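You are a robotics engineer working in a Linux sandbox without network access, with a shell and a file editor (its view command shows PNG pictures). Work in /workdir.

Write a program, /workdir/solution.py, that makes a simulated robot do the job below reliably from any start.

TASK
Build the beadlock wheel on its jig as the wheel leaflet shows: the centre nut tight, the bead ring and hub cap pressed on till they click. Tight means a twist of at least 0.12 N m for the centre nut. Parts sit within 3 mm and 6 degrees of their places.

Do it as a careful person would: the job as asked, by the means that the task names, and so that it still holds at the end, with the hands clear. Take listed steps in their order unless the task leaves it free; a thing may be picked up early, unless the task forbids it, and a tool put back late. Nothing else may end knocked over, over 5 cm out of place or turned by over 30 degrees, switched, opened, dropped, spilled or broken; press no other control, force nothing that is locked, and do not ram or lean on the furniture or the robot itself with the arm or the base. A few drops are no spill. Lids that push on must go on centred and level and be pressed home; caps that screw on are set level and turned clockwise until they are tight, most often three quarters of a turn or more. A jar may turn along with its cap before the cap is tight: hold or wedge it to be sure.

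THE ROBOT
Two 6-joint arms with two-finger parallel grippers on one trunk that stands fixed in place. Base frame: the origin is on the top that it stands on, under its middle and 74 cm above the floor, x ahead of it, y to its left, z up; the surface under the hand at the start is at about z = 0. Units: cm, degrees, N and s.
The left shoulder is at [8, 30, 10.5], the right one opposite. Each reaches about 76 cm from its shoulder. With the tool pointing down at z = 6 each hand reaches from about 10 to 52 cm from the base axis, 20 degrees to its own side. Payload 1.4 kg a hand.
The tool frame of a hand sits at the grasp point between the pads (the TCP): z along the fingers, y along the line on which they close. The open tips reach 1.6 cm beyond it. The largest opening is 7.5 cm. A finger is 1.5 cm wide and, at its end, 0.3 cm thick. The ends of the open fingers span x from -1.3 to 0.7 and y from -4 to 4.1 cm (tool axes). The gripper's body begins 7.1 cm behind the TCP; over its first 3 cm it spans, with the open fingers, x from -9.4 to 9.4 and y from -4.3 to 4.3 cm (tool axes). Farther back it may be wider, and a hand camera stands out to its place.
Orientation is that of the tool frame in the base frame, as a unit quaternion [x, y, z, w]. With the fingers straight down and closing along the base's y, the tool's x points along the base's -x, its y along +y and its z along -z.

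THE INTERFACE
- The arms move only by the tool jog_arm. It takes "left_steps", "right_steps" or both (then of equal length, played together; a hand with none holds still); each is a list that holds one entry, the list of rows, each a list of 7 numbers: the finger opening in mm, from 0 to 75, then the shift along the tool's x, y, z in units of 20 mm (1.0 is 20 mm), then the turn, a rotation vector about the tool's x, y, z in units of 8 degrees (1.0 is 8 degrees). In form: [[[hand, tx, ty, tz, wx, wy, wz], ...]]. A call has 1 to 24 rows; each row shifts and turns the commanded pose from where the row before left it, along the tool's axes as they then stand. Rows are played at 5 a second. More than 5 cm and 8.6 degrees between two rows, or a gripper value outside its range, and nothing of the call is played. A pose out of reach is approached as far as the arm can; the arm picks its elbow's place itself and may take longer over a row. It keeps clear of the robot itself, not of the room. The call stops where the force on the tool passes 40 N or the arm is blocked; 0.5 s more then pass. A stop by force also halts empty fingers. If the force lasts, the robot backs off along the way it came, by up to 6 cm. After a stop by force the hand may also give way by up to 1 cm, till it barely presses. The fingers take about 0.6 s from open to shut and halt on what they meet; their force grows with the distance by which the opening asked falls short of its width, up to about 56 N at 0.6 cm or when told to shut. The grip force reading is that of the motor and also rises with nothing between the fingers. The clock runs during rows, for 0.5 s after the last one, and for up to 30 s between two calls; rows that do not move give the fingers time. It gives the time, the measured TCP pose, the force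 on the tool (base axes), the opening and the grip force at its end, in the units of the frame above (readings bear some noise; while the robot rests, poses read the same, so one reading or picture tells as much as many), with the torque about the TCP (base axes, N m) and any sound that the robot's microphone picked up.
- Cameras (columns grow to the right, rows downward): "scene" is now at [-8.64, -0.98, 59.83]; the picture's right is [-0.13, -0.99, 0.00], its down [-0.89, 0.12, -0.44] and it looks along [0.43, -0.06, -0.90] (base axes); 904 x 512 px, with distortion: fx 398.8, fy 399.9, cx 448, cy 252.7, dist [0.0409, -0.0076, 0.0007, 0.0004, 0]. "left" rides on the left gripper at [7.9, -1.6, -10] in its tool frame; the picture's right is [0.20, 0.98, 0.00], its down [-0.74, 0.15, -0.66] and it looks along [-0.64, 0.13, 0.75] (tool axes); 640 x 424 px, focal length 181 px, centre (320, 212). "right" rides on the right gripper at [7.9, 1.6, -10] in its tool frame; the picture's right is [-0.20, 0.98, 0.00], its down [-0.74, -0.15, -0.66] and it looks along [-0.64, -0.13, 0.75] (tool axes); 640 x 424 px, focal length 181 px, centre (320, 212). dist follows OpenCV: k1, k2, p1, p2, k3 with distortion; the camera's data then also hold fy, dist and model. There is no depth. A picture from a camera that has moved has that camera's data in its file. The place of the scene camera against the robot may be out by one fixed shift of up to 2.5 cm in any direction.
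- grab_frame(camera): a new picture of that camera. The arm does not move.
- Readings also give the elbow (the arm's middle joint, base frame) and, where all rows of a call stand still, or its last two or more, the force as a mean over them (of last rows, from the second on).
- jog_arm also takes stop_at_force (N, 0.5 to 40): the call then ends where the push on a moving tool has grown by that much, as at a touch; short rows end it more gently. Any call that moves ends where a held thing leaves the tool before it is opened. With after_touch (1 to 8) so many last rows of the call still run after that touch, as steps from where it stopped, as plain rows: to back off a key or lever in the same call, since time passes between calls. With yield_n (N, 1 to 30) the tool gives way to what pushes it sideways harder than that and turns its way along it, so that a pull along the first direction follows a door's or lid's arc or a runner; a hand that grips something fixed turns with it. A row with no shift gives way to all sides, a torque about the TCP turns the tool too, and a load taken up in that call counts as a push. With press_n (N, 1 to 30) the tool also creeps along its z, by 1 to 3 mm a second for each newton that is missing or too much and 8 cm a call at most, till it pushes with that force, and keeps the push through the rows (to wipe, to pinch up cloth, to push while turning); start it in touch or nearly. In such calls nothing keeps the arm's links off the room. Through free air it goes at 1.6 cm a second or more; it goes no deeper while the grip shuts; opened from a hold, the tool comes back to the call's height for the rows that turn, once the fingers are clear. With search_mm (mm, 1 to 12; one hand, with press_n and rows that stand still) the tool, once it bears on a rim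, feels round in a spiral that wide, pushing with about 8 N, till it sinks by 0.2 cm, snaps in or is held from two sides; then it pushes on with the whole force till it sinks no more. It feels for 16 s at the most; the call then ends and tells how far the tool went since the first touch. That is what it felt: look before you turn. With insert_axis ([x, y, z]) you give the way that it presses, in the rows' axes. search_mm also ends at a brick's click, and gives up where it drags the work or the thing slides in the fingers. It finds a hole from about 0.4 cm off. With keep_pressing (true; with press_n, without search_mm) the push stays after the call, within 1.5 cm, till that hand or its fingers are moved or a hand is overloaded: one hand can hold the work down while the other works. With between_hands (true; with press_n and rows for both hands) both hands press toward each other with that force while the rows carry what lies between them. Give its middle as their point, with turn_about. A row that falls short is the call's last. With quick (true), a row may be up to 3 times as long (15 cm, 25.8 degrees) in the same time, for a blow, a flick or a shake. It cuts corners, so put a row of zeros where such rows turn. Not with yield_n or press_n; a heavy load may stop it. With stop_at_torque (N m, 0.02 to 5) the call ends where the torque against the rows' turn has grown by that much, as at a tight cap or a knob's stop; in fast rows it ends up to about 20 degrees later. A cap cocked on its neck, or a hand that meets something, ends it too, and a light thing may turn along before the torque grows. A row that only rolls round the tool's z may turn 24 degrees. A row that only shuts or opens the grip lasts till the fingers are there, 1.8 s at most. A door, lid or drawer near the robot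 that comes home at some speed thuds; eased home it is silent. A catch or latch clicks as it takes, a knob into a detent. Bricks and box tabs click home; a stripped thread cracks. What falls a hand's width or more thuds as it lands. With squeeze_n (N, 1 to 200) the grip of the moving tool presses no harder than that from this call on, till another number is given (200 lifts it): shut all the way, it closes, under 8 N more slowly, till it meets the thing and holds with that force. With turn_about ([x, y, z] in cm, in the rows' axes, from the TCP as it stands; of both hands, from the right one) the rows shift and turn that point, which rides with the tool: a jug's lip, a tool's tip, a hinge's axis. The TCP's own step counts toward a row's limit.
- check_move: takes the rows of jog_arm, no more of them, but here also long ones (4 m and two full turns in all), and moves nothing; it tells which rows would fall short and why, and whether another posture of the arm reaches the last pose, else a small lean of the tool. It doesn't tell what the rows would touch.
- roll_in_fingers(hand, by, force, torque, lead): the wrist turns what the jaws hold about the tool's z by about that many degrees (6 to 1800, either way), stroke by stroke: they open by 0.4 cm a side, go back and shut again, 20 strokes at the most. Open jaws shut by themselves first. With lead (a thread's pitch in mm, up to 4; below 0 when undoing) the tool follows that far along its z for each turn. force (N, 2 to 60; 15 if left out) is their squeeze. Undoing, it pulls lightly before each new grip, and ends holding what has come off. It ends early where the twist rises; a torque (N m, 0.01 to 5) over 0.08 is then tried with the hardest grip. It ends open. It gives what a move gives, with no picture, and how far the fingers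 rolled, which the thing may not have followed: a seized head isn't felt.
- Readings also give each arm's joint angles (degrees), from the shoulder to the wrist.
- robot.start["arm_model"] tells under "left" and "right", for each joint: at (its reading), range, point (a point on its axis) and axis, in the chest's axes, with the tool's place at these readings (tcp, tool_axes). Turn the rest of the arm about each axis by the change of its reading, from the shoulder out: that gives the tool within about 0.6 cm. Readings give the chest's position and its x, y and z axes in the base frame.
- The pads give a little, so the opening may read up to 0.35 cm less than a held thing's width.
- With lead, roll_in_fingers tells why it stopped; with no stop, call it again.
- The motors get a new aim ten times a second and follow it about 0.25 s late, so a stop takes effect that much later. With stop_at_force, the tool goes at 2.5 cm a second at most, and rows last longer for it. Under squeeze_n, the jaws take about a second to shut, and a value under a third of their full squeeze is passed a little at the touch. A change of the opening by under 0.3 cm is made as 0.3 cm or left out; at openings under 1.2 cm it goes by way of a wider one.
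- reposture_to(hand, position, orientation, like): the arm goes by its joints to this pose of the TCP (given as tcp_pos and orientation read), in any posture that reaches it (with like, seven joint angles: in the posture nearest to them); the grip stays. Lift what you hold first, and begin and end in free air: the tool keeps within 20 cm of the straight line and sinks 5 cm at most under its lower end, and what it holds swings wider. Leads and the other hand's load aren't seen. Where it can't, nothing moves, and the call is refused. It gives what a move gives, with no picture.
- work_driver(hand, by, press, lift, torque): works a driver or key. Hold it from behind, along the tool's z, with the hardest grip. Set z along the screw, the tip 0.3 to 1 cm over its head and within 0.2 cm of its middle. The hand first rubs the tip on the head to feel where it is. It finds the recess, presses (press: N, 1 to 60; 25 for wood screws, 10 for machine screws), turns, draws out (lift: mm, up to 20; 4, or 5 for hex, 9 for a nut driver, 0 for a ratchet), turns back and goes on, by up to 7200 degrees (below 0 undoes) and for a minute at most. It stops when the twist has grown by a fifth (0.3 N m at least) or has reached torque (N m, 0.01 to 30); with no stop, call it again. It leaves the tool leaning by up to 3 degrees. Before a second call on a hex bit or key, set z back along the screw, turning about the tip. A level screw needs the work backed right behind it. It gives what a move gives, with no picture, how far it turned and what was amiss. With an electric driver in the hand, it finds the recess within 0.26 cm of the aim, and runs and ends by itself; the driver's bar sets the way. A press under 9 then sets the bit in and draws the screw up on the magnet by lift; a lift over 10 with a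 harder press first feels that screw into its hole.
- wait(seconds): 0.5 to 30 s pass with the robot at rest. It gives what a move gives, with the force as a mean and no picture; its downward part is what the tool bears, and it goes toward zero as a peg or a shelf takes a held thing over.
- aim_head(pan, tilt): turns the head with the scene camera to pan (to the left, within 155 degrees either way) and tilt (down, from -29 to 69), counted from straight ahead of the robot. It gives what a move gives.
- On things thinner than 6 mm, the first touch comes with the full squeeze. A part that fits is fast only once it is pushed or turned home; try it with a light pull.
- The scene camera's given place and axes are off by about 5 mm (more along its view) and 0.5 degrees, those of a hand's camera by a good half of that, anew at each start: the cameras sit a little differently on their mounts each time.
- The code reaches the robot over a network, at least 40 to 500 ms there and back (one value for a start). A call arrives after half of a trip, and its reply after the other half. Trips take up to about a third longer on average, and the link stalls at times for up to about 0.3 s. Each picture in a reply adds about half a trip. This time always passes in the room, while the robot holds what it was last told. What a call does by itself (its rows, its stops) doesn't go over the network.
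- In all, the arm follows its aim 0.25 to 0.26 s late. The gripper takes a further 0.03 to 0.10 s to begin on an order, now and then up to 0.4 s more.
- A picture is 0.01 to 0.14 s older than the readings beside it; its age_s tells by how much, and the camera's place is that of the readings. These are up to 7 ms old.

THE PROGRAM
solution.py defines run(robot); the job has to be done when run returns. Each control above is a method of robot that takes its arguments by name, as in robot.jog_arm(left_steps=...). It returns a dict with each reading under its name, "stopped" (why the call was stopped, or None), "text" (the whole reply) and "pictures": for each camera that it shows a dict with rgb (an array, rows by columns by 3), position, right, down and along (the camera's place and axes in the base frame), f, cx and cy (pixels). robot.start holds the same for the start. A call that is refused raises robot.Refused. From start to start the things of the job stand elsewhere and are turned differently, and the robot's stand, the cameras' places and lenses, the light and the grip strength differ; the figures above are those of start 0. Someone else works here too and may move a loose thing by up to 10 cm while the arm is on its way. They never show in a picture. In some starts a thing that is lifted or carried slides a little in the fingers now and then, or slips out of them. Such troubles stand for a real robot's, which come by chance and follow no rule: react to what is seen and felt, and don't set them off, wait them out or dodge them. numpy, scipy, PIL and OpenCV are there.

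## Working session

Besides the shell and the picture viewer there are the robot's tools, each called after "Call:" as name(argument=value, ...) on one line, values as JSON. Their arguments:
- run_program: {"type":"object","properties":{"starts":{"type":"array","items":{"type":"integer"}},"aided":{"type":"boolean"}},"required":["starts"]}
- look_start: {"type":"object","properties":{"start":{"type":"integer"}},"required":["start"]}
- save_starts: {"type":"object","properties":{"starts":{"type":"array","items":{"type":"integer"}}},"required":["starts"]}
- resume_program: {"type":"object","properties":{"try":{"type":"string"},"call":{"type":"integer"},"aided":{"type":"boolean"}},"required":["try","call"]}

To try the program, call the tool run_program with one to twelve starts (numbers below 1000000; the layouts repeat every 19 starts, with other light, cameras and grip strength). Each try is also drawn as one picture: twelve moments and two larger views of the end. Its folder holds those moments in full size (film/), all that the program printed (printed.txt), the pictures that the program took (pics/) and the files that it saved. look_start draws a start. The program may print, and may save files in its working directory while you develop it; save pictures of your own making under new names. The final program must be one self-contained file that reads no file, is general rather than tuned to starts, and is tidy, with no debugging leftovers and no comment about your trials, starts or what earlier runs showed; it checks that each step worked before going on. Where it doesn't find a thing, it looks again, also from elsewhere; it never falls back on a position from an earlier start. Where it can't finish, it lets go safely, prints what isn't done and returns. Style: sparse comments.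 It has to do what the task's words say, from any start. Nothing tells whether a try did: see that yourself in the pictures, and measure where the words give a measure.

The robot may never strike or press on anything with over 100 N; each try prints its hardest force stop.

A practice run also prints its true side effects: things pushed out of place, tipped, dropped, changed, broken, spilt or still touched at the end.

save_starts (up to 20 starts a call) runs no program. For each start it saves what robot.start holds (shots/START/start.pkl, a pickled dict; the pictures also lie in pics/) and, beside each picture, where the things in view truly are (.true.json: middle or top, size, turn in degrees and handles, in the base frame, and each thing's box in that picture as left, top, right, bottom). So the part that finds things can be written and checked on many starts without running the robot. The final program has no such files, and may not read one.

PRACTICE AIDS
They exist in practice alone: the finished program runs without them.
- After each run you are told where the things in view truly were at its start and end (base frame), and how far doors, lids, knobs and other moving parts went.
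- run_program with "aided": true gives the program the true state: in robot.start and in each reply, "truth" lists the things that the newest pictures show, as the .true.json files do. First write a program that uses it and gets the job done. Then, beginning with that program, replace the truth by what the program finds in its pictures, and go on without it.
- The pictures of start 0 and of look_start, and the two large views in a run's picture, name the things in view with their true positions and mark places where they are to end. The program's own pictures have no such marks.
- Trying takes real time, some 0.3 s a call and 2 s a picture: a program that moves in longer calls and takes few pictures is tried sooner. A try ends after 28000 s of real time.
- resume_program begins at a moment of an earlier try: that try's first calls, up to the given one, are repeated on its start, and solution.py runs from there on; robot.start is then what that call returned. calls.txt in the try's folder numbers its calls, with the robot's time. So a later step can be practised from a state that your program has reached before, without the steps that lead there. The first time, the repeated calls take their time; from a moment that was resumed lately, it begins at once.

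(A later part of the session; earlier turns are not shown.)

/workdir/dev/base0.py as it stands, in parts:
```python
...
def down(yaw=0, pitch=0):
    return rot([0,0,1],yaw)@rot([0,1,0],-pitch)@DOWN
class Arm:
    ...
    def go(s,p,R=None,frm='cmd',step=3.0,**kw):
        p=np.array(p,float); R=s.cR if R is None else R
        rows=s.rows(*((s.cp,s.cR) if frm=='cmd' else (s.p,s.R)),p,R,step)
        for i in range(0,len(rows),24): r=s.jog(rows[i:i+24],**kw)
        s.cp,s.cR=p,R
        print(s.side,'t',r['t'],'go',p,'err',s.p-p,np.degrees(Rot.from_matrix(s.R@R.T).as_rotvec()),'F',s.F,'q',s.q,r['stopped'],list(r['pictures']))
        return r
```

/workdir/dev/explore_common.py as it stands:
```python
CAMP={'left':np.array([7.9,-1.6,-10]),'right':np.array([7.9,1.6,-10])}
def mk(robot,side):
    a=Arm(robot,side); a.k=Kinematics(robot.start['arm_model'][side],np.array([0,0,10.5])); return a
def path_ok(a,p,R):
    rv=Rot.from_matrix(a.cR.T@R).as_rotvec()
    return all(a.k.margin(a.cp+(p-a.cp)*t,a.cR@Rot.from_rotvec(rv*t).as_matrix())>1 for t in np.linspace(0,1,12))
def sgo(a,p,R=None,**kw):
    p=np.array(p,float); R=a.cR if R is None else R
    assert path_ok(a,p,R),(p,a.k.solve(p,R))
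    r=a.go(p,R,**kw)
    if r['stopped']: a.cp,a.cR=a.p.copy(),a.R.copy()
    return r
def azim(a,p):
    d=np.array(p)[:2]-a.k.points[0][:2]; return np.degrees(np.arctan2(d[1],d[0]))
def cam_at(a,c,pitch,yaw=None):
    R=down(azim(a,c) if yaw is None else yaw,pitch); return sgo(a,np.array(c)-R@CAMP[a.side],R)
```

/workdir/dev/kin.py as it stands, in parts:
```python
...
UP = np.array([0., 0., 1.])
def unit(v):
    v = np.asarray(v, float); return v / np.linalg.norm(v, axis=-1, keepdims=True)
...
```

Call:
run_program(starts=[1,2], aided=true)

```text
start 1: the program crashed; ended at 2 s after 1 calls; force stops 0; side effects: none; picture: runs/004_start1/film.png
truly, at the start (base frame, cm): rear rim half middle [44.6, -46.6, 3.3], turned -96.0 degrees; brass weight middle [37.4, -42.9, 1.1], turned -75.0 degrees; brass weight middle [28.6, -27.7, 1.1], turned -169.0 degrees; brass weight middle [33.1, -45.4, 1.1], turned 6.0 degrees; brass weight middle [32.9, -24.8, 1.1], turned 17.0 degrees; inner ring middle [11.8, -10.4, 1.3], turned 78.0 degrees; crawler tyre middle [38.9, -15.1, 2.0], turned -93.0 degrees; front rim half middle [14.5, -53.4, 1.0], turned 60.0 degrees; bead ring middle [26.2, -48.7, 0.5], turned -144.0 degrees; centre nut middle [42.7, -36.6, 0.5], turned 167.0 degrees; hub cap middle [38.8, -39.4, 0.6], turned 13.0 degrees; output gear middle [37.2, 30.4, 0.9], turned -90.0 degrees; gearbox cover middle [41.7, 12.4, 1.7], turned -90.0 degrees; gearbox leaflet middle [63.1, 13.4, 13.3], turned -90.0 degrees; thumb nut middle [42.2, 1.9, 0.6], turned -90.0 degrees; thumb nut middle [42.2, -3.1, 0.6], turned -90.0 degrees
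truly, at the end (base frame, cm): rear rim half middle [44.6, -46.6, 3.3], turned -96.0 degrees; brass weight middle [37.4, -42.9, 1.1], turned -75.0 degrees; brass weight middle [28.6, -27.7, 1.1], turned -169.0 degrees; brass weight middle [33.1, -45.4, 1.1], turned 6.0 degrees; brass weight middle [32.9, -24.8, 1.1], turned 17.0 degrees; inner ring middle [11.8, -10.4, 1.3], turned 78.0 degrees; crawler tyre middle [38.9, -15.1, 2.0], turned -93.0 degrees; front rim half middle [14.5, -53.4, 1.0], turned 60.0 degrees; bead ring middle [26.2, -48.7, 0.5], turned -144.0 degrees; centre nut middle [42.7, -36.6, 0.5], turned 167.0 degrees; hub cap middle [38.8, -39.4, 0.6], turned 13.0 degrees; output gear middle [37.2, 30.4, 0.9], turned -90.0 degrees; gearbox cover middle [41.7, 12.4, 1.7], turned -90.0 degrees; wheel leaflet middle [60.3, -41.2, 13.3], turned -90.0 degrees; gearbox leaflet middle [63.1, 13.4, 13.3], turned -90.0 degrees; thumb nut middle [42.2, 1.9, 0.6], turned -90.0 degrees
right t 2.4 go [ 35. -45.  16.] err [-0.04 -0.01 -0.03] [0.26 0.21 0.17] F [-0.4 -0.8 -0.2] q [-27.9   3.6   0.   92.8  64.   87.1  -7.5] None []
Traceback (most recent call last):
  File "solution.py", line 113, in run
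    cam_at(R,[x,y,z],40,0); g(R)
    ~~~~~~^^^^^^^^^^^^^^^^
  File "solution.py", line 104, in cam_at
    R=down(azim(a,c) if yaw is None else yaw,pitch); return sgo(a,np.array(c)-R@CAMP[a.side],R)
                                                            ~~~^^^^^^^^^^^^^^^^^^^^^^^^^^^^^^^^
  File "solution.py", line 97, in sgo
    assert path_ok(a,p,R),(p,a.k.solve(p,R))
           ~~~~~~~^^^^^^^
AssertionError: (array([ 63.48, -49.6 ,  25.42]), None)

start 2: the program ran to its end; ended at 52 s after 42 calls; force stops 0; side effects: none; picture: runs/004_start2/film.png
truly, at the start (base frame, cm): rear rim half middle [24.3, -11.2, 3.3], turned 50.0 degrees; brass weight middle [22.3, -1.3, 1.1], turned 158.0 degrees; brass weight middle [32.3, -4.3, 1.1], turned 96.0 degrees; brass weight middle [35.6, 12.2, 1.1], turned 177.0 degrees; brass weight middle [41.1, 13.5, 1.1], turned 42.0 degrees; inner ring middle [23.9, 14.0, 1.3], turned -82.0 degrees; crawler tyre middle [35.9, 22.9, 2.0], turned 82.0 degrees; front rim half middle [41.6, 1.3, 1.0], turned -82.0 degrees; bead ring middle [16.7, 5.1, 0.5], turned 43.0 degrees; centre nut middle [40.3, 9.2, 0.5], turned -20.0 degrees; hub cap middle [25.9, -19.9, 0.6], turned -166.0 degrees; thumb nut middle [42.2, 36.9, 0.6], turned -90.0 degrees; thumb nut middle [42.2, 41.9, 0.6], turned -90.0 degrees; scrap tray middle [30.2, 37.9, 1.1], turned -90.0 degrees; gearbox cover middle [41.7, 52.4, 1.7], turned -90.0 degrees; gearbox leaflet middle [63.1, 53.4, 13.3], turned -90.0 degrees
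truly, at the end (base frame, cm): rear rim half middle [24.3, -11.2, 3.3], turned 50.0 degrees; brass weight middle [22.3, -1.3, 1.1], turned 158.0 degrees; brass weight middle [32.3, -4.3, 1.1], turned 96.0 degrees; brass weight middle [35.6, 12.2, 1.1], turned 177.0 degrees; brass weight middle [41.1, 13.5, 1.1], turned 42.0 degrees; inner ring middle [23.9, 14.0, 1.3], turned -82.0 degrees; crawler tyre middle [35.9, 22.9, 2.0], turned 82.0 degrees; front rim half middle [41.6, 1.3, 1.0], turned -82.0 degrees; bead ring middle [16.7, 5.1, 0.5], turned 43.0 degrees; centre nut middle [40.3, 9.2, 0.5], turned -20.0 degrees; hub cap middle [25.9, -19.9, 0.6], turned -166.0 degrees; thumb nut middle [42.2, 36.9, 0.6], turned -90.0 degrees; thumb nut middle [42.2, 41.9, 0.6], turned -90.0 degrees; scrap tray middle [30.2, 37.9, 1.1], turned -90.0 degrees; gearbox cover middle [41.7, 52.4, 1.7], turned -90.0 degrees; gearbox leaflet middle [63.1, 53.4, 13.3], turned -90.0 degrees
14] [-0.25 -0.03  0.06] F [1.4 1.1 0.6] q [ 39.2  19.5   0.  106.1 -10.4  88.1  -1.1] None []
right t 24.4 go [51.12  8.66 16.62] err [ 0.08 -0.17  0.26] [-0.02  0.05  0.02] F [-2.2 -1.2 -1.9] q [40.1 40.2  0.  52.  37.7 88.4 -1.3] None []
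right t 27.9 go [ 43.7  -29.69  17.89] err [ 0.24 -0.01  0.02] [-0.1  -0.05 -0.05] F [ 1.1 -0.1  0.3] q [  0.7 -10.6   0.  113.8  26.7  90.7   0.4] None []
left t 29.9 go [43.8  29.64 16.8 ] err [ 0.1  -0.08  0.12] [-0.06  0.46 -0.15] F [2.  2.1 2. ] q [  0.8 -10.4   0.  115.6  25.2  90.5   0.5] None []
left t 31.4 go [47.65 21.41 16.62] err [0.15 0.23 0.01] [0.26 0.09 0.49] F [0.3 0.  1.6] q [ 10.8  -0.2   0.  107.2  23.1  88.2  -1.8] None []
left t 32.6 go [47.65 21.41  9.12] err [0.23 0.1  0.32] [ 0.11 -0.31  0.44] F [0.8 0.4 1. ] q [ 11.    3.1   0.  120.8   6.   88.3  -1.7] None []
crawler tyre
left t 34.1 go [47.65 21.41 16.62] err [ 0.11  0.23 -0.42] [0.32 0.55 0.48] F [-1.5 -0.2 -1.2] q [ 10.8   0.1   0.  107.6  23.   88.2  -1.8] None []
left t 36.0 go [50.95  3.81 16.62] err [0.02 0.15 0.12] [-0.16 -0.1   0.69] F [-1.  -0.3  0.1] q [29.7 20.2  0.  83.1 26.6 88.7 -0.9] None []
left t 37.2 go [50.95  3.81  8.62] err [0.18 0.25 0.3 ] [-0.26 -0.07  0.64] F [-1.6  0.8  0.1] q [29.5 22.8  0.  97.4  9.6 88.5 -1. ] None []
centre nut
left t 38.7 go [50.95  3.81 16.62] err [ 0.12  0.06 -0.61] [0.29 0.41 0.32] F [-0.3  0.2 -0.5] q [29.8 21.   0.  83.2 26.3 88.5 -1.3] None []
left t 40.6 go [33.25  6.4  16.62] err [ 0.2  -0.12  0.17] [0.02 0.12 0.17] F [ 1.7 -0.4  0.8] q [ 39.9 -14.2   0.  119.   25.3  87.4  -2.2] None []
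left t 41.8 go [33.25  6.4   8.62] err [0.07 0.05 0.17] [0.11 0.08 0.22] F [-0.5  0.7  0.7] q [ 39.8 -11.2   0.  135.3   6.   87.4  -2.3] None []
inner ring
left t 43.3 go [33.25  6.4  16.62] err [ 0.09 -0.07 -0.37] [ 0.52  0.42 -0.06] F [ 0.3  0.4 -1.7] q [ 40.  -14.    0.  119.8  24.9  87.3  -2.4] None []
left t 45.1 go [21.81 -6.19 16.62] err [ 0.29  0.38 -0.15] [0.23 0.18 0.6 ] F [ 0.   1.7 -1.2] q [ 65.   -7.4   0.  114.1  23.7  87.5  -1.9] None []
left t 46.4 go [21.81 -6.19  8.62] err [0.21 0.09 0.23] [-0.01  0.1   0.34] F [-0.2  0.3  1.4] q [ 65.2  -3.4   0.  128.6   4.9  87.5  -2. ] None []
bead ring
left t 47.8 go [21.81 -6.19 16.62] err [ 0.03  0.06 -0.33] [0.51 0.24 0.06] F [-0.5  0.6 -1.6] q [ 65.5  -6.7   0.  113.8  23.6  87.5  -2. ] None []
left t 51.5 go [43.8  29.64 16.8 ] err [-0.1  -0.2  -0.12] [ 0.29  0.2  -0.62] F [-0.6 -0.2  0.3] q [  1.1 -10.9   0.  116.6  24.6  90.5   0.1] None []
```

```bash
cd /workdir; cat > dev/mont.py <<'E'
#!/usr/bin/env python3
"""mont.py out cols scale x0,y0,x1,y1|all [gamma=..] files..."""
import sys, cv2, numpy as np, os
out,cols,sc,box=sys.argv[1],int(sys.argv[2]),float(sys.argv[3]),sys.argv[4]
files=sys.argv[5:]; g=1
if files[0].startswith('gamma='): g=float(files.pop(0)[6:])
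ims=[]
for f in files:
    im=cv2.imread(f)
    if box!='all':
        x0,y0,x1,y1=map(int,box.split(',')); im=im[y0:y1,x0:x1]
    im=cv2.resize(im,None,fx=sc,fy=sc,interpolation=cv2.INTER_CUBIC if sc>1 else cv2.INTER_AREA)
    im=(255*(im/255.)**g).astype(np.uint8)
    p=f.split('/'); lab=(p[1].split('start')[-1]+':' if p[0]=='runs' else p[1]+':' if p[0]=='shots' else '')+p[-1][:-4]
    cv2.putText(im,lab,(3,14),0,0.5,(0,0,0),3); cv2.putText(im,lab,(3,14),0,0.5,(0,255,255),1)
    ims.append(im)
h=max(i.shape[0] for i in ims); w=max(i.shape[1] for i in ims)
W=np.zeros((h*-(-len(ims)//cols),w*cols,3),np.uint8)
for k,im in enumerate(ims): W[k//cols*h:k//cols*h+im.shape[0],k%cols*w:k%cols*w+im.shape[1]]=im
cv2.imwrite(out,W); print(W.shape)
E
chmod +x dev/mont.py; grep -v ' go ' runs/004_start2/printed.txt; dev/mont.py v/a.png 4 2.2 210,110,430,310 gamma=0.7 $(ls runs/004_start2/pics/*.png | grep -v 000_)
```

```text
hub cap
rear rim half
brass weight (array([49.22, 22.54, 16.62]), None)
jig
front rim half
crawler tyre
centre nut
inner ring
bead ring
(1320, 1936, 3)
```

View /workdir/v/a.png

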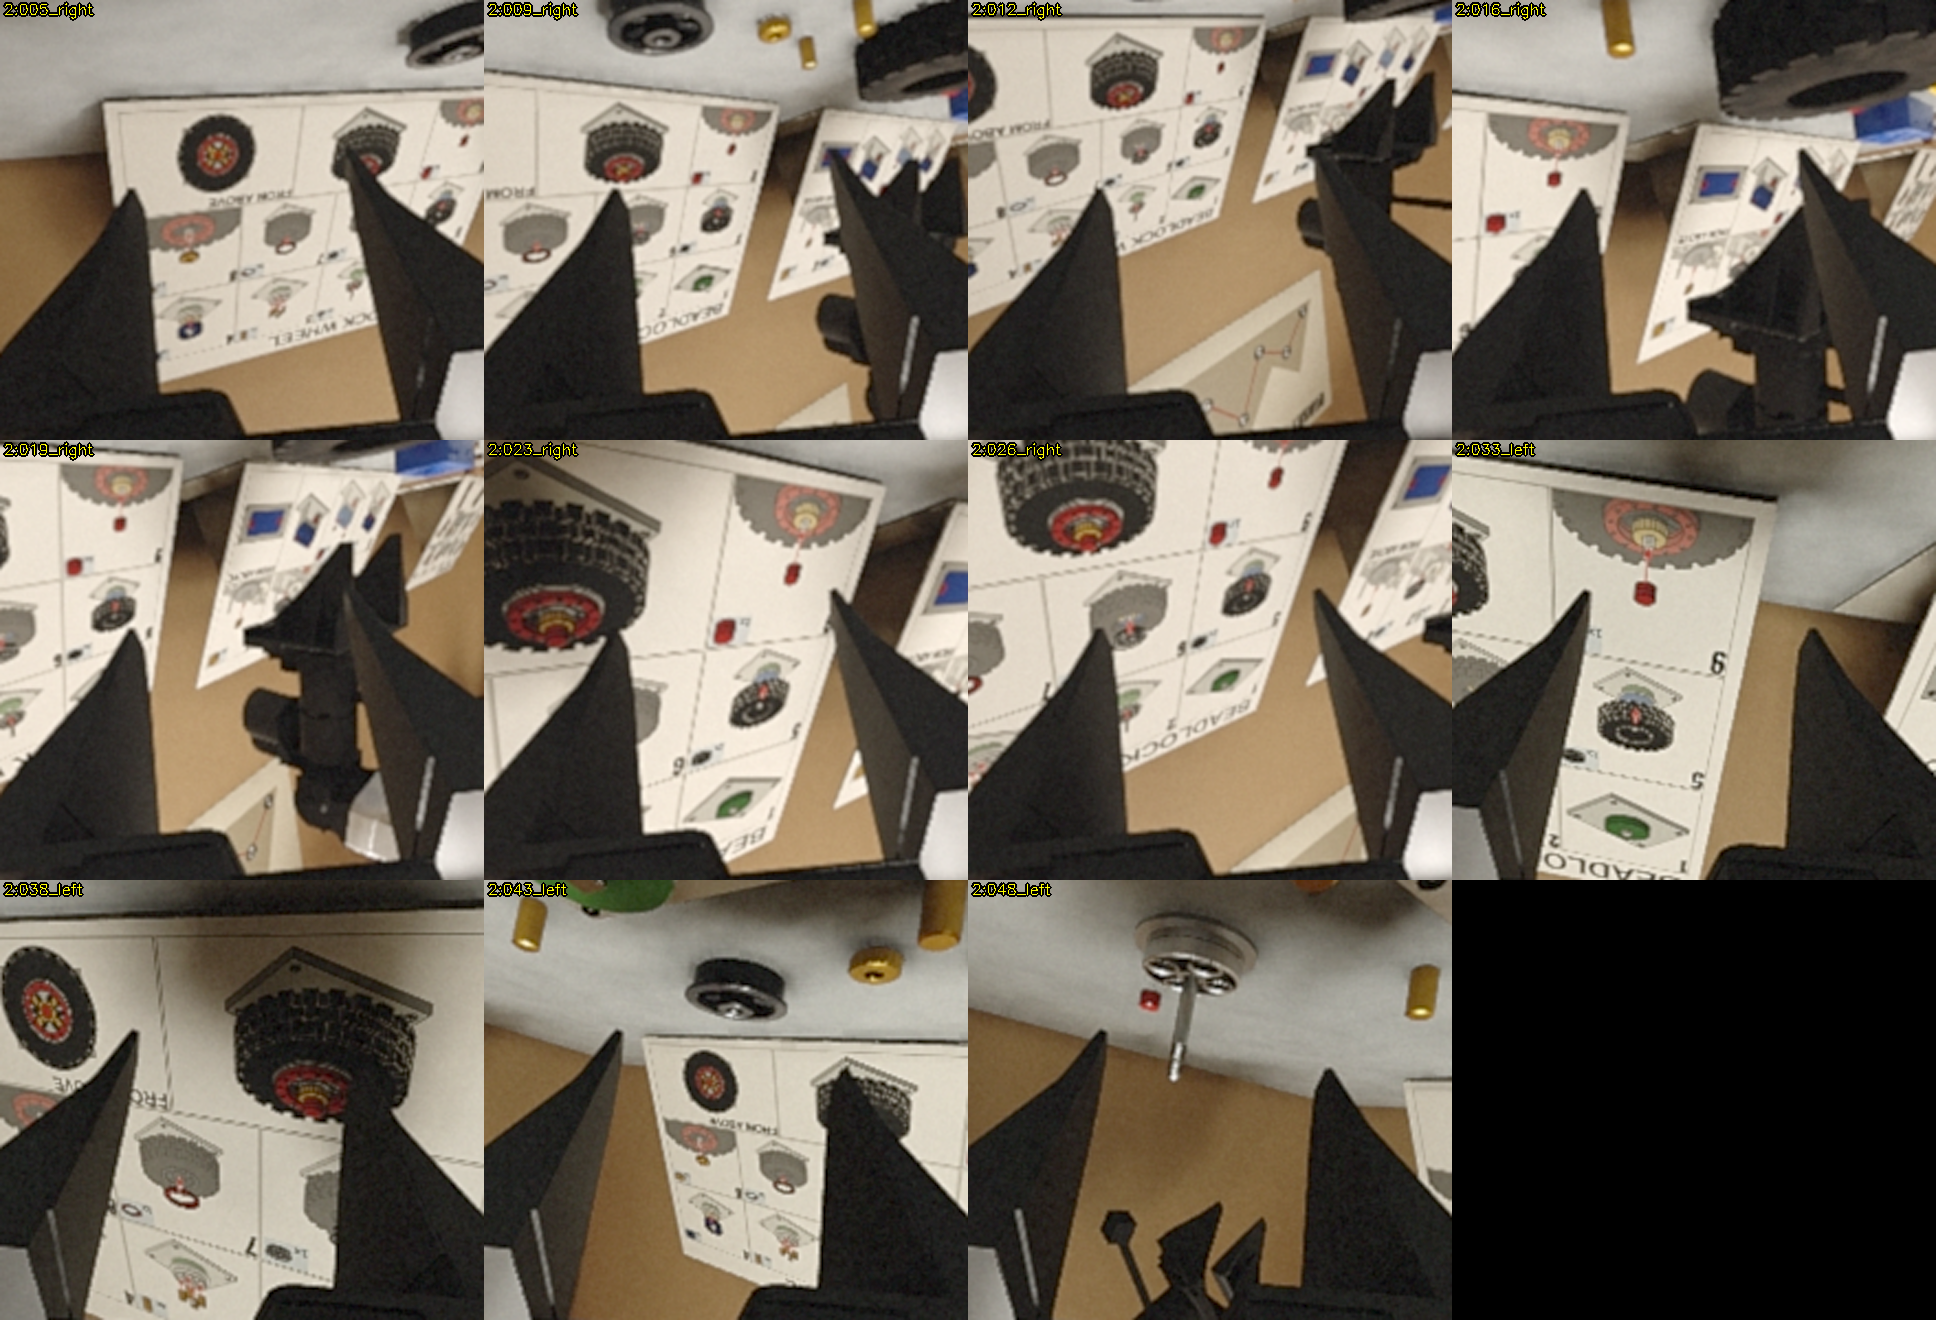

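```bash
cd /workdir; cat dev/base0.py dev/kin.py dev/explore_common.py > solution.py; cat >> solution.py <<'E'
def run(robot):
    R=mk(robot,'right'); L=mk(robot,'left')
    log=[]
    def g(a,n,c=None,k=3):
        ps=[robot.grab_frame(camera=a.side)['pictures'][a.side] for _ in range(k)]
        ps[0]['rgb']=np.mean([p['rgb'] for p in ps],0).astype(np.float32)
        log.append((n,c,ps[0])); pickle.dump(log,open('log.pkl','wb'))
    T={t['name']:t for t in robot.start['truth']}
    T['jig']=dict(centre=[29.7,2.9,1],foot_top_z=[0,3])
    if R.p[1]<-50:
        sgo(R,[35,-45,16],down(-20,20))
        for y,z,x in ((-51,25,46),(-41,25,46),(-31,25,46),(-31,17,42),(-41,17,42),(-51,17,42)):
            try: cam_at(R,[x,y,z],50,8); g(R,'leaflet')
            except AssertionError as e: print(e)
        return
    for a,names in ((R,['rear rim half','centre nut','hub cap','front rim half']),(L,['jig','inner ring','bead ring','crawler tyre'])):
        home=a.cp.copy(),a.cR.copy()
        sgo(a,a.cp+[4,0,6],down(0,30))
        for n in names:
            c=np.array(T[n]['centre'],float); top=T[n]['foot_top_z'][1]
            d=unit(c[:2]-a.k.points[0][:2])
            for back,z,pitch in ((1.5,12.5 if n!='crawler tyre' else 14,5),(5,8 if top<3.5 else 9,30),(8,5 if top<3.5 else 7,50)):
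                if n=='crawler tyre' : back+=4; z+=2
                try:
                    cam_at(a,[*(c[:2]-d*back),19],max(pitch,25))
                    cam_at(a,[*(c[:2]-d*back),z],pitch); g(a,n,c)
                except AssertionError as e: print(n,e)
                cam_at(a,[*(c[:2]-d*back),19],max(pitch,25))
        sgo(a,home[0]+[4,0,6],down(0,50))
E
```

```text
(no output)
```

Call:
run_program(starts=[1,9], aided=true)

```text
start 1: the program ran to its end; ended at 11 s after 21 calls; force stops 0; side effects: none; picture: runs/005_start1/film.png
truly, at the start (base frame, cm): rear rim half middle [44.6, -46.6, 3.3], turned -96.0 degrees; brass weight middle [37.4, -42.9, 1.1], turned -75.0 degrees; brass weight middle [28.6, -27.7, 1.1], turned -169.0 degrees; brass weight middle [33.1, -45.4, 1.1], turned 6.0 degrees; brass weight middle [32.9, -24.8, 1.1], turned 17.0 degrees; inner ring middle [11.8, -10.4, 1.3], turned 78.0 degrees; crawler tyre middle [38.9, -15.1, 2.0], turned -93.0 degrees; front rim half middle [14.5, -53.4, 1.0], turned 60.0 degrees; bead ring middle [26.2, -48.7, 0.5], turned -144.0 degrees; centre nut middle [42.7, -36.6, 0.5], turned 167.0 degrees; hub cap middle [38.8, -39.4, 0.6], turned 13.0 degrees; output gear middle [37.2, 30.4, 0.9], turned -90.0 degrees; gearbox cover middle [41.7, 12.4, 1.7], turned -90.0 degrees; gearbox leaflet middle [63.1, 13.4, 13.3], turned -90.0 degrees; thumb nut middle [42.2, 1.9, 0.6], turned -90.0 degrees; thumb nut middle [42.2, -3.1, 0.6], turned -90.0 degrees
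truly, at the end (base frame, cm): rear rim half middle [44.6, -46.6, 3.3], turned -96.0 degrees; brass weight middle [37.4, -42.9, 1.1], turned -75.0 degrees; brass weight middle [28.6, -27.7, 1.1], turned -169.0 degrees; brass weight middle [33.1, -45.4, 1.1], turned 6.0 degrees; brass weight middle [32.9, -24.8, 1.1], turned 17.0 degrees; inner ring middle [11.8, -10.4, 1.3], turned 78.0 degrees; crawler tyre middle [38.9, -15.1, 2.0], turned -93.0 degrees; front rim half middle [14.5, -53.4, 1.0], turned 60.0 degrees; centre nut middle [42.7, -36.6, 0.5], turned 167.0 degrees; hub cap middle [38.8, -39.4, 0.6], turned 13.0 degrees; output gear middle [37.2, 30.4, 0.9], turned -90.0 degrees; wheel leaflet middle [60.3, -41.2, 13.3], turned -90.0 degrees; gearbox cover middle [41.7, 12.4, 1.7], turned -90.0 degrees; gearbox leaflet middle [63.1, 13.4, 13.3], turned -90.0 degrees; thumb nut middle [42.2, 1.9, 0.6], turned -90.0 degrees; thumb nut middle [42.2, -3.1, 0.6], turned -90.0 degrees
right t 2.4 go [ 35. -45.  16.] err [-0.11 -0.04 -0.04] [0.17 0.34 0.15] F [ 0.  -1.1  0.4] q [-27.9   3.7   0.   92.8  64.2  87.2  -7.6] None []
(array([ 58.84, -50.81,  24.62]), None)
right t 4.8 go [ 58.84 -40.81  24.62] err [-0.18  0.01  0.07] [ 0.08  0.22 -0.61] F [-3.6  1.8 -2.8] q [-15.8  33.5   0.   43.7  55.4  72.3 -15.4] None []
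right t 6.4 go [ 58.84 -30.81  24.62] err [-0.03 -0.01 -0.23] [0.03 0.47 0.  ] F [ 3.3 -1.1  2.2] q [-3.  27.5  0.  54.3 49.1 81.5 -7.1] None []
right t 7.9 go [ 54.84 -30.81  16.62] err [ 0.11  0.19 -0.05] [0.12 0.06 0.16] F [1.6 0.1 0.7] q [-3.  14.   0.  91.1 25.5 81.4 -7.1] None []
right t 9.5 go [ 54.84 -40.81  16.62] err [-0.09  0.22  0.04] [-0.04 -0.05 -0.3 ] F [ 0.  -0.2 -0.4] q [-17.   17.7   0.   85.8  29.2  71.3 -16.5] None []
right t 11.2 go [ 54.84 -50.81  16.62] err [-0.09  0.11  0.24] [-0.04 -0.05 -0.3 ] F [-2.1  2.2 -2. ] q [-29.5  28.4   0.   69.5  38.6  62.4 -26.1] None []

start 9: the program crashed; ended at 39 s after 37 calls; force stops 0; side effects: none; picture: runs/005_start9/film.png
truly, at the start (base frame, cm): rear rim half middle [26.0, -10.9, 3.3], turned 85.0 degrees; brass weight middle [17.5, -2.9, 1.1], turned -66.0 degrees; brass weight middle [23.4, -23.3, 1.1], turned -5.0 degrees; brass weight middle [44.3, 3.2, 1.1], turned -98.0 degrees; brass weight middle [27.0, -24.3, 1.1], turned 167.0 degrees; inner ring middle [14.8, 3.2, 1.3], turned 135.0 degrees; crawler tyre middle [43.7, 23.2, 2.0], turned 51.0 degrees; front rim half middle [44.9, -20.3, 1.0], turned -36.0 degrees; bead ring middle [17.2, 16.8, 0.5], turned -4.0 degrees; centre nut middle [39.3, -12.3, 0.5], turned 58.0 degrees; hub cap middle [47.8, -8.9, 0.6], turned 109.0 degrees; thumb nut middle [42.2, 36.9, 0.6], turned -90.0 degrees; thumb nut middle [42.2, 41.9, 0.6], turned -90.0 degrees; scrap tray middle [30.2, 37.9, 1.1], turned -90.0 degrees; gearbox cover middle [41.7, 52.4, 1.7], turned -90.0 degrees; gearbox leaflet middle [63.1, 53.4, 13.3], turned -90.0 degrees
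truly, at the end (base frame, cm): rear rim half middle [26.0, -10.9, 3.3], turned 85.0 degrees; brass weight middle [17.5, -2.9, 1.1], turned -66.0 degrees; brass weight middle [23.4, -23.3, 1.1], turned -5.0 degrees; brass weight middle [44.3, 3.2, 1.1], turned -98.0 degrees; brass weight middle [27.0, -24.3, 1.1], turned 167.0 degrees; inner ring middle [14.8, 3.2, 1.3], turned 135.0 degrees; crawler tyre middle [43.7, 23.2, 2.0], turned 51.0 degrees; front rim half middle [44.9, -20.3, 1.0], turned -36.0 degrees; bead ring middle [17.2, 16.8, 0.5], turned -4.0 degrees; centre nut middle [39.3, -12.3, 0.5], turned 58.0 degrees; hub cap middle [47.8, -8.9, 0.6], turned 109.0 degrees; thumb nut middle [42.2, 36.9, 0.6], turned -90.0 degrees; thumb nut middle [42.2, 41.9, 0.6], turned -90.0 degrees; scrap tray middle [30.2, 37.9, 1.1], turned -90.0 degrees; gearbox cover middle [41.7, 52.4, 1.7], turned -90.0 degrees; wheel leaflet middle [63.1, 2.9, 13.3], turned -90.0 degrees
4  86.9  -2.8] None []
right t 17.4 go [30.53 -8.78  6.62] err [-0.11 -0.14  0.2 ] [ 0.01 -0.2  -0.19] F [-0.3  0.1  1. ] q [ 39.6 -18.9   0.  145.7   3.   87.1  -2.6] None []
right t 20.4 go [30.53 -8.78 18.62] err [-0.16 -0.09 -0.23] [-0.31  0.06 -0.03] F [-0.4 -0.1 -0.3] q [ 39.8 -22.9   0.  121.   32.3  87.1  -2.6] None []
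right t 22.5 go [48.78 -9.07 13.28] err [-0.1   0.25 -0.23] [ 0.16 -0.36  0.61] F [-2.2 -0.8 -1.1] q [26.3 33.1  0.  61.5 60.  89.  -2.1] None []
right t 24.1 go [ 46.45 -10.31   3.23] err [0.05 0.01 0.25] [ 0.1  -0.18  0.05] F [-1.7 -1.2  0.1] q [26.1 49.3  0.  54.2 71.3 89.8 -2. ] None []
right t 26.9 go [48.78 -9.07 13.28] err [ 0.15  0.05 -0.31] [-0.53  0.6  -0.1 ] F [2.7 1.3 0.6] q [26.  34.9  0.  58.4 62.4 89.3 -1.8] None []
right t 28.1 go [ 46.09 -10.5   14.29] err [ 0.21  0.21 -0.25] [-0.46  0.15 -0.07] F [1.7 1.7 1.5] q [26.  21.4  0.  77.8 51.1 89.3 -1.9] None []
right t 29.6 go [ 46.09 -10.5    3.29] err [-0.04  0.3   0.45] [-0.27 -0.17 -0.03] F [ 1.1 -0.2  1.2] q [26.3 23.4  0.  98.8 27.6 89.5 -1.7] None []
right t 32.4 go [ 46.09 -10.5   14.29] err [0.06 0.3  0.07] [-0.32 -0.07  0.08] F [-2.  -1.4 -1. ] q [26.2 21.   0.  77.8 51.3 89.4 -1.8] None []
right t 33.8 go [ 44.24 -11.49  18.62] err [ 0.08  0.03 -0.1 ] [-0.12  0.22  0.08] F [ 1.6 -0.2  0.4] q [ 25.2  -0.3   0.  102.9  27.6  87.8  -1.9] None []
right t 35.6 go [ 44.24 -11.49   4.62] err [ 0.   -0.17  0.34] [ 0.14 -0.19  0.  ] F [0.7 0.4 1.2] q [ 24.9   6.9   0.  127.8  -4.9  87.7  -1.9] None []
right t 38.6 go [ 44.24 -11.49  18.62] err [-0.05 -0.08 -0.4 ] [-0.23  0.46  0.18] F [ 0.4 -0.4 -1.4] q [ 25.   -0.5   0.  103.6  27.4  87.6  -2. ] None []
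hub cap (array([57.35, -5.87, 13.28]), None)
Traceback (most recent call last):
  File "solution.py", line 132, in run
    cam_at(a,[*(c[:2]-d*back),19],max(pitch,25))
    ~~~~~~^^^^^^^^^^^^^^^^^^^^^^^^^^^^^^^^^^^^^^
  File "solution.py", line 104, in cam_at
    R=down(azim(a,c) if yaw is None else yaw,pitch); return sgo(a,np.array(c)-R@CAMP[a.side],R)
                                                            ~~~^^^^^^^^^^^^^^^^^^^^^^^^^^^^^^^^
  File "solution.py", line 97, in sgo
    assert path_ok(a,p,R),(p,a.k.solve(p,R))
           ~~~~~~~^^^^^^^
AssertionError: (array([57.35, -5.87, 13.28]), None)
```

```bash
cd /workdir; cat > dev/vv.py <<'E'
import pickle,sys,cv2,numpy as np
sys.path.insert(0,'/workdir/dev')
from kin import *
def virt(p,c,half,size):
    C=np.array([p['right'],p['down'],p['along']]); o=p['position']
    z=unit(c-o); x=unit(np.cross(z,UP)); y=np.cross(z,x); d=np.linalg.norm(c-o)
    u=np.linspace(-half,half,size); X,Y=np.meshgrid(u,u)
    P=(z*d+X[...,None]*x+Y[...,None]*y)@C.T
    im=cv2.remap(p['rgb'],(P[...,0]/P[...,2]*p['f']+p['cx']).astype('f'),(P[...,1]/P[...,2]*p['f']+p['cy']).astype('f'),cv2.INTER_LANCZOS4)
    return (255*(np.clip(im,0,255)/255)**.75).astype(np.uint8)[...,::-1]
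def grid(ims,cols,out):
    while len(ims)%cols: ims.append(ims[0]*0)
    cv2.imwrite(out,np.vstack([np.hstack(ims[i:i+cols]) for i in range(0,len(ims),cols)]))
E
python3 - <<'E'
import sys; sys.path.insert(0,'/workdir/dev')
from vv import *
L=pickle.load(open('runs/005_start1/log.pkl','rb'))
grid([cv2.resize(np.clip(p['rgb'],0,255).astype(np.uint8)[::-1,::-1,::-1][100:],None,fx=1.5,fy=1.5,interpolation=cv2.INTER_CUBIC) for n,c,p in L],2,'v/a.png')
L=pickle.load(open('runs/005_start9/log.pkl','rb'))
grid([virt(p,c,5 if 'rim' in n else 2.5,600) for n,c,p in L],3,'v/b.png')
E
```

```text
(no output)
```

View /workdir/v/a.png

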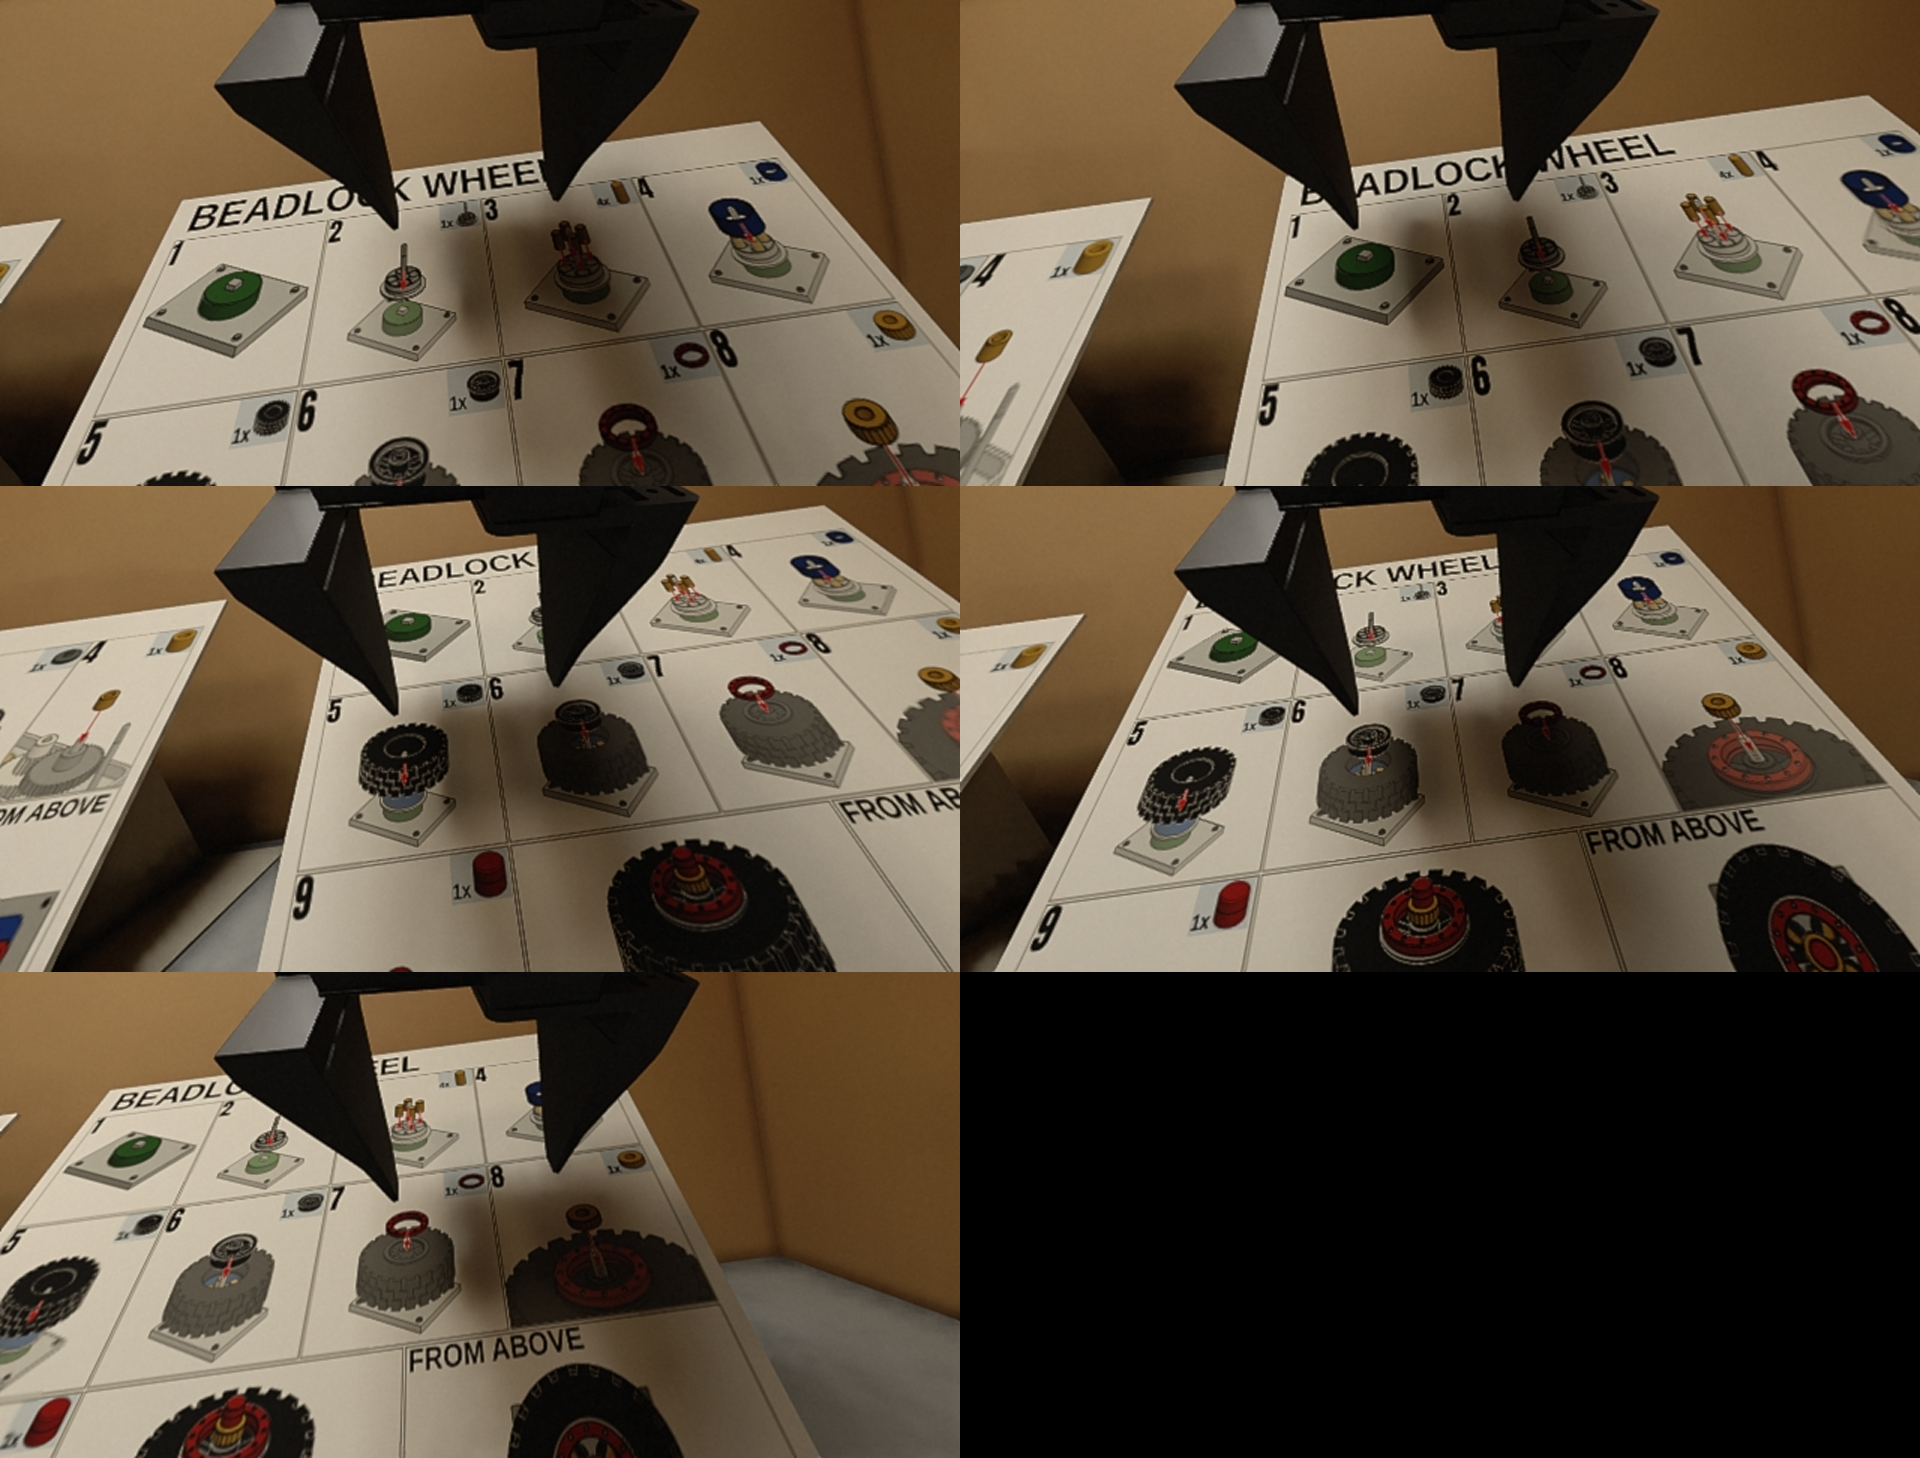

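View /workdir/v/b.png

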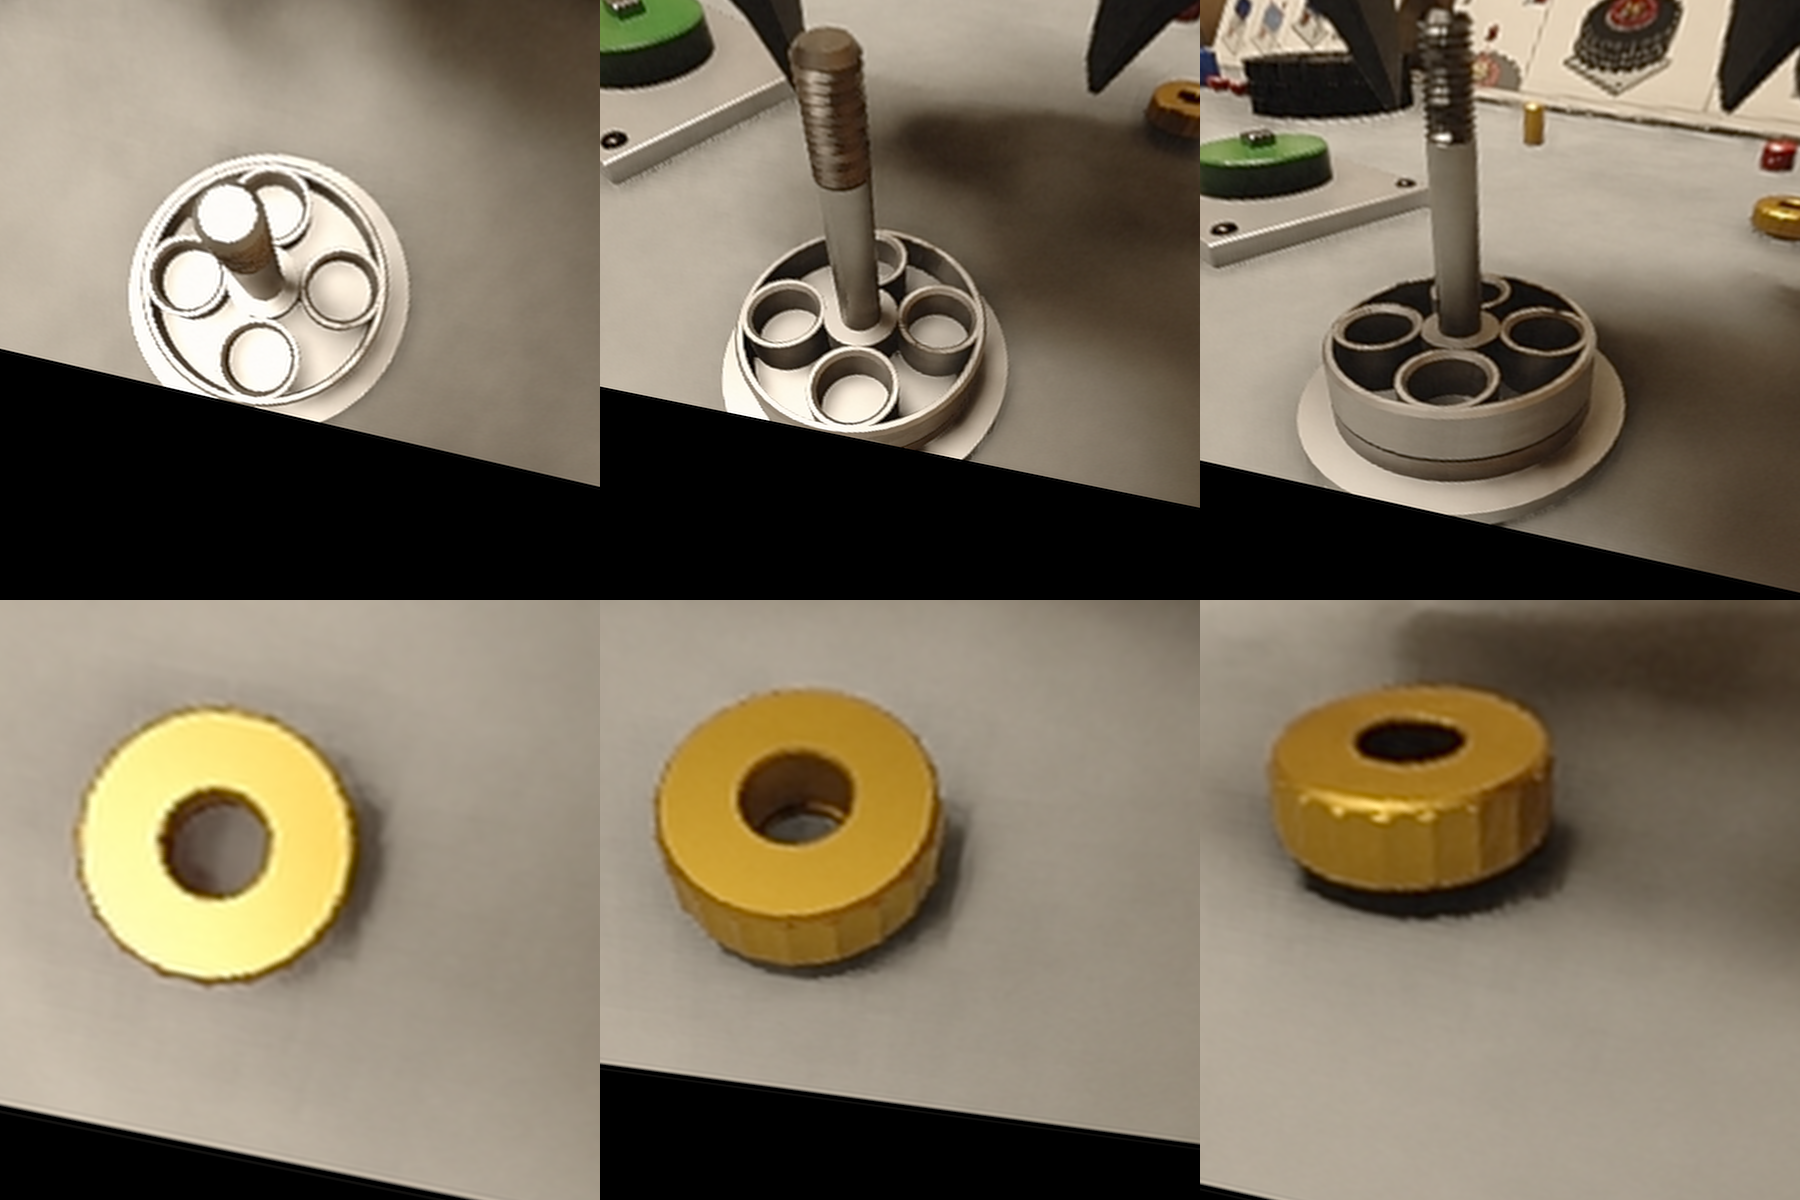

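```bash
cd /workdir; sed -i "s/^        print(s.side,'t'/        0 and print(s.side,'t'/" dev/base0.py; cat dev/base0.py dev/kin.py dev/explore_common.py > solution.py; cat >> solution.py <<'E'
def run(robot):
    R=mk(robot,'right'); L=mk(robot,'left')
    log=[]
    def g(a,n,c=None,k=3):
        ps=[robot.grab_frame(camera=a.side)['pictures'][a.side] for _ in range(k)]
        ps[0]['rgb']=np.mean([p['rgb'] for p in ps],0).astype(np.float32)
        log.append((n,c,ps[0])); pickle.dump(log,open('log.pkl','wb'))
    T={t['name']:t for t in robot.start['truth'][::-1]}
    T['jig']=dict(centre=[29.7,2.9,1],foot_top_z=[0,3])
    for a,names in [(R,['front rim half','hub cap','brass weight'])] if T['hub cap']['centre'][0]<20 else [(L,['jig','inner ring','bead ring','crawler tyre'])]:
        home=a.cp.copy(),a.cR.copy()
        sgo(a,a.cp+[4,0,6],down(0,30))
        for n in names:
            c=np.array(T[n]['centre'],float); top=T[n]['foot_top_z'][1]
            d=unit(c[:2]-a.k.points[0][:2])
            for back,z,pitch in ((3,12.5 if n!='crawler tyre' else 14,5),(7,8 if top<3.5 else 9,30),(9,5 if top<3.5 else 7,50)):
                if n=='crawler tyre' : back+=4; z+=2
                if n=='jig' : back+=2; z+=1
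                if n=='hub cap' : back-=3
                try:
                    cam_at(a,[*(c[:2]-d*back),19],max(pitch,25))
                    cam_at(a,[*(c[:2]-d*back),z],pitch); g(a,n,c)
                    cam_at(a,[*(c[:2]-d*back),19],max(pitch,25))
                except AssertionError as e: print(n,e)
E
```

```text
(no output)
```

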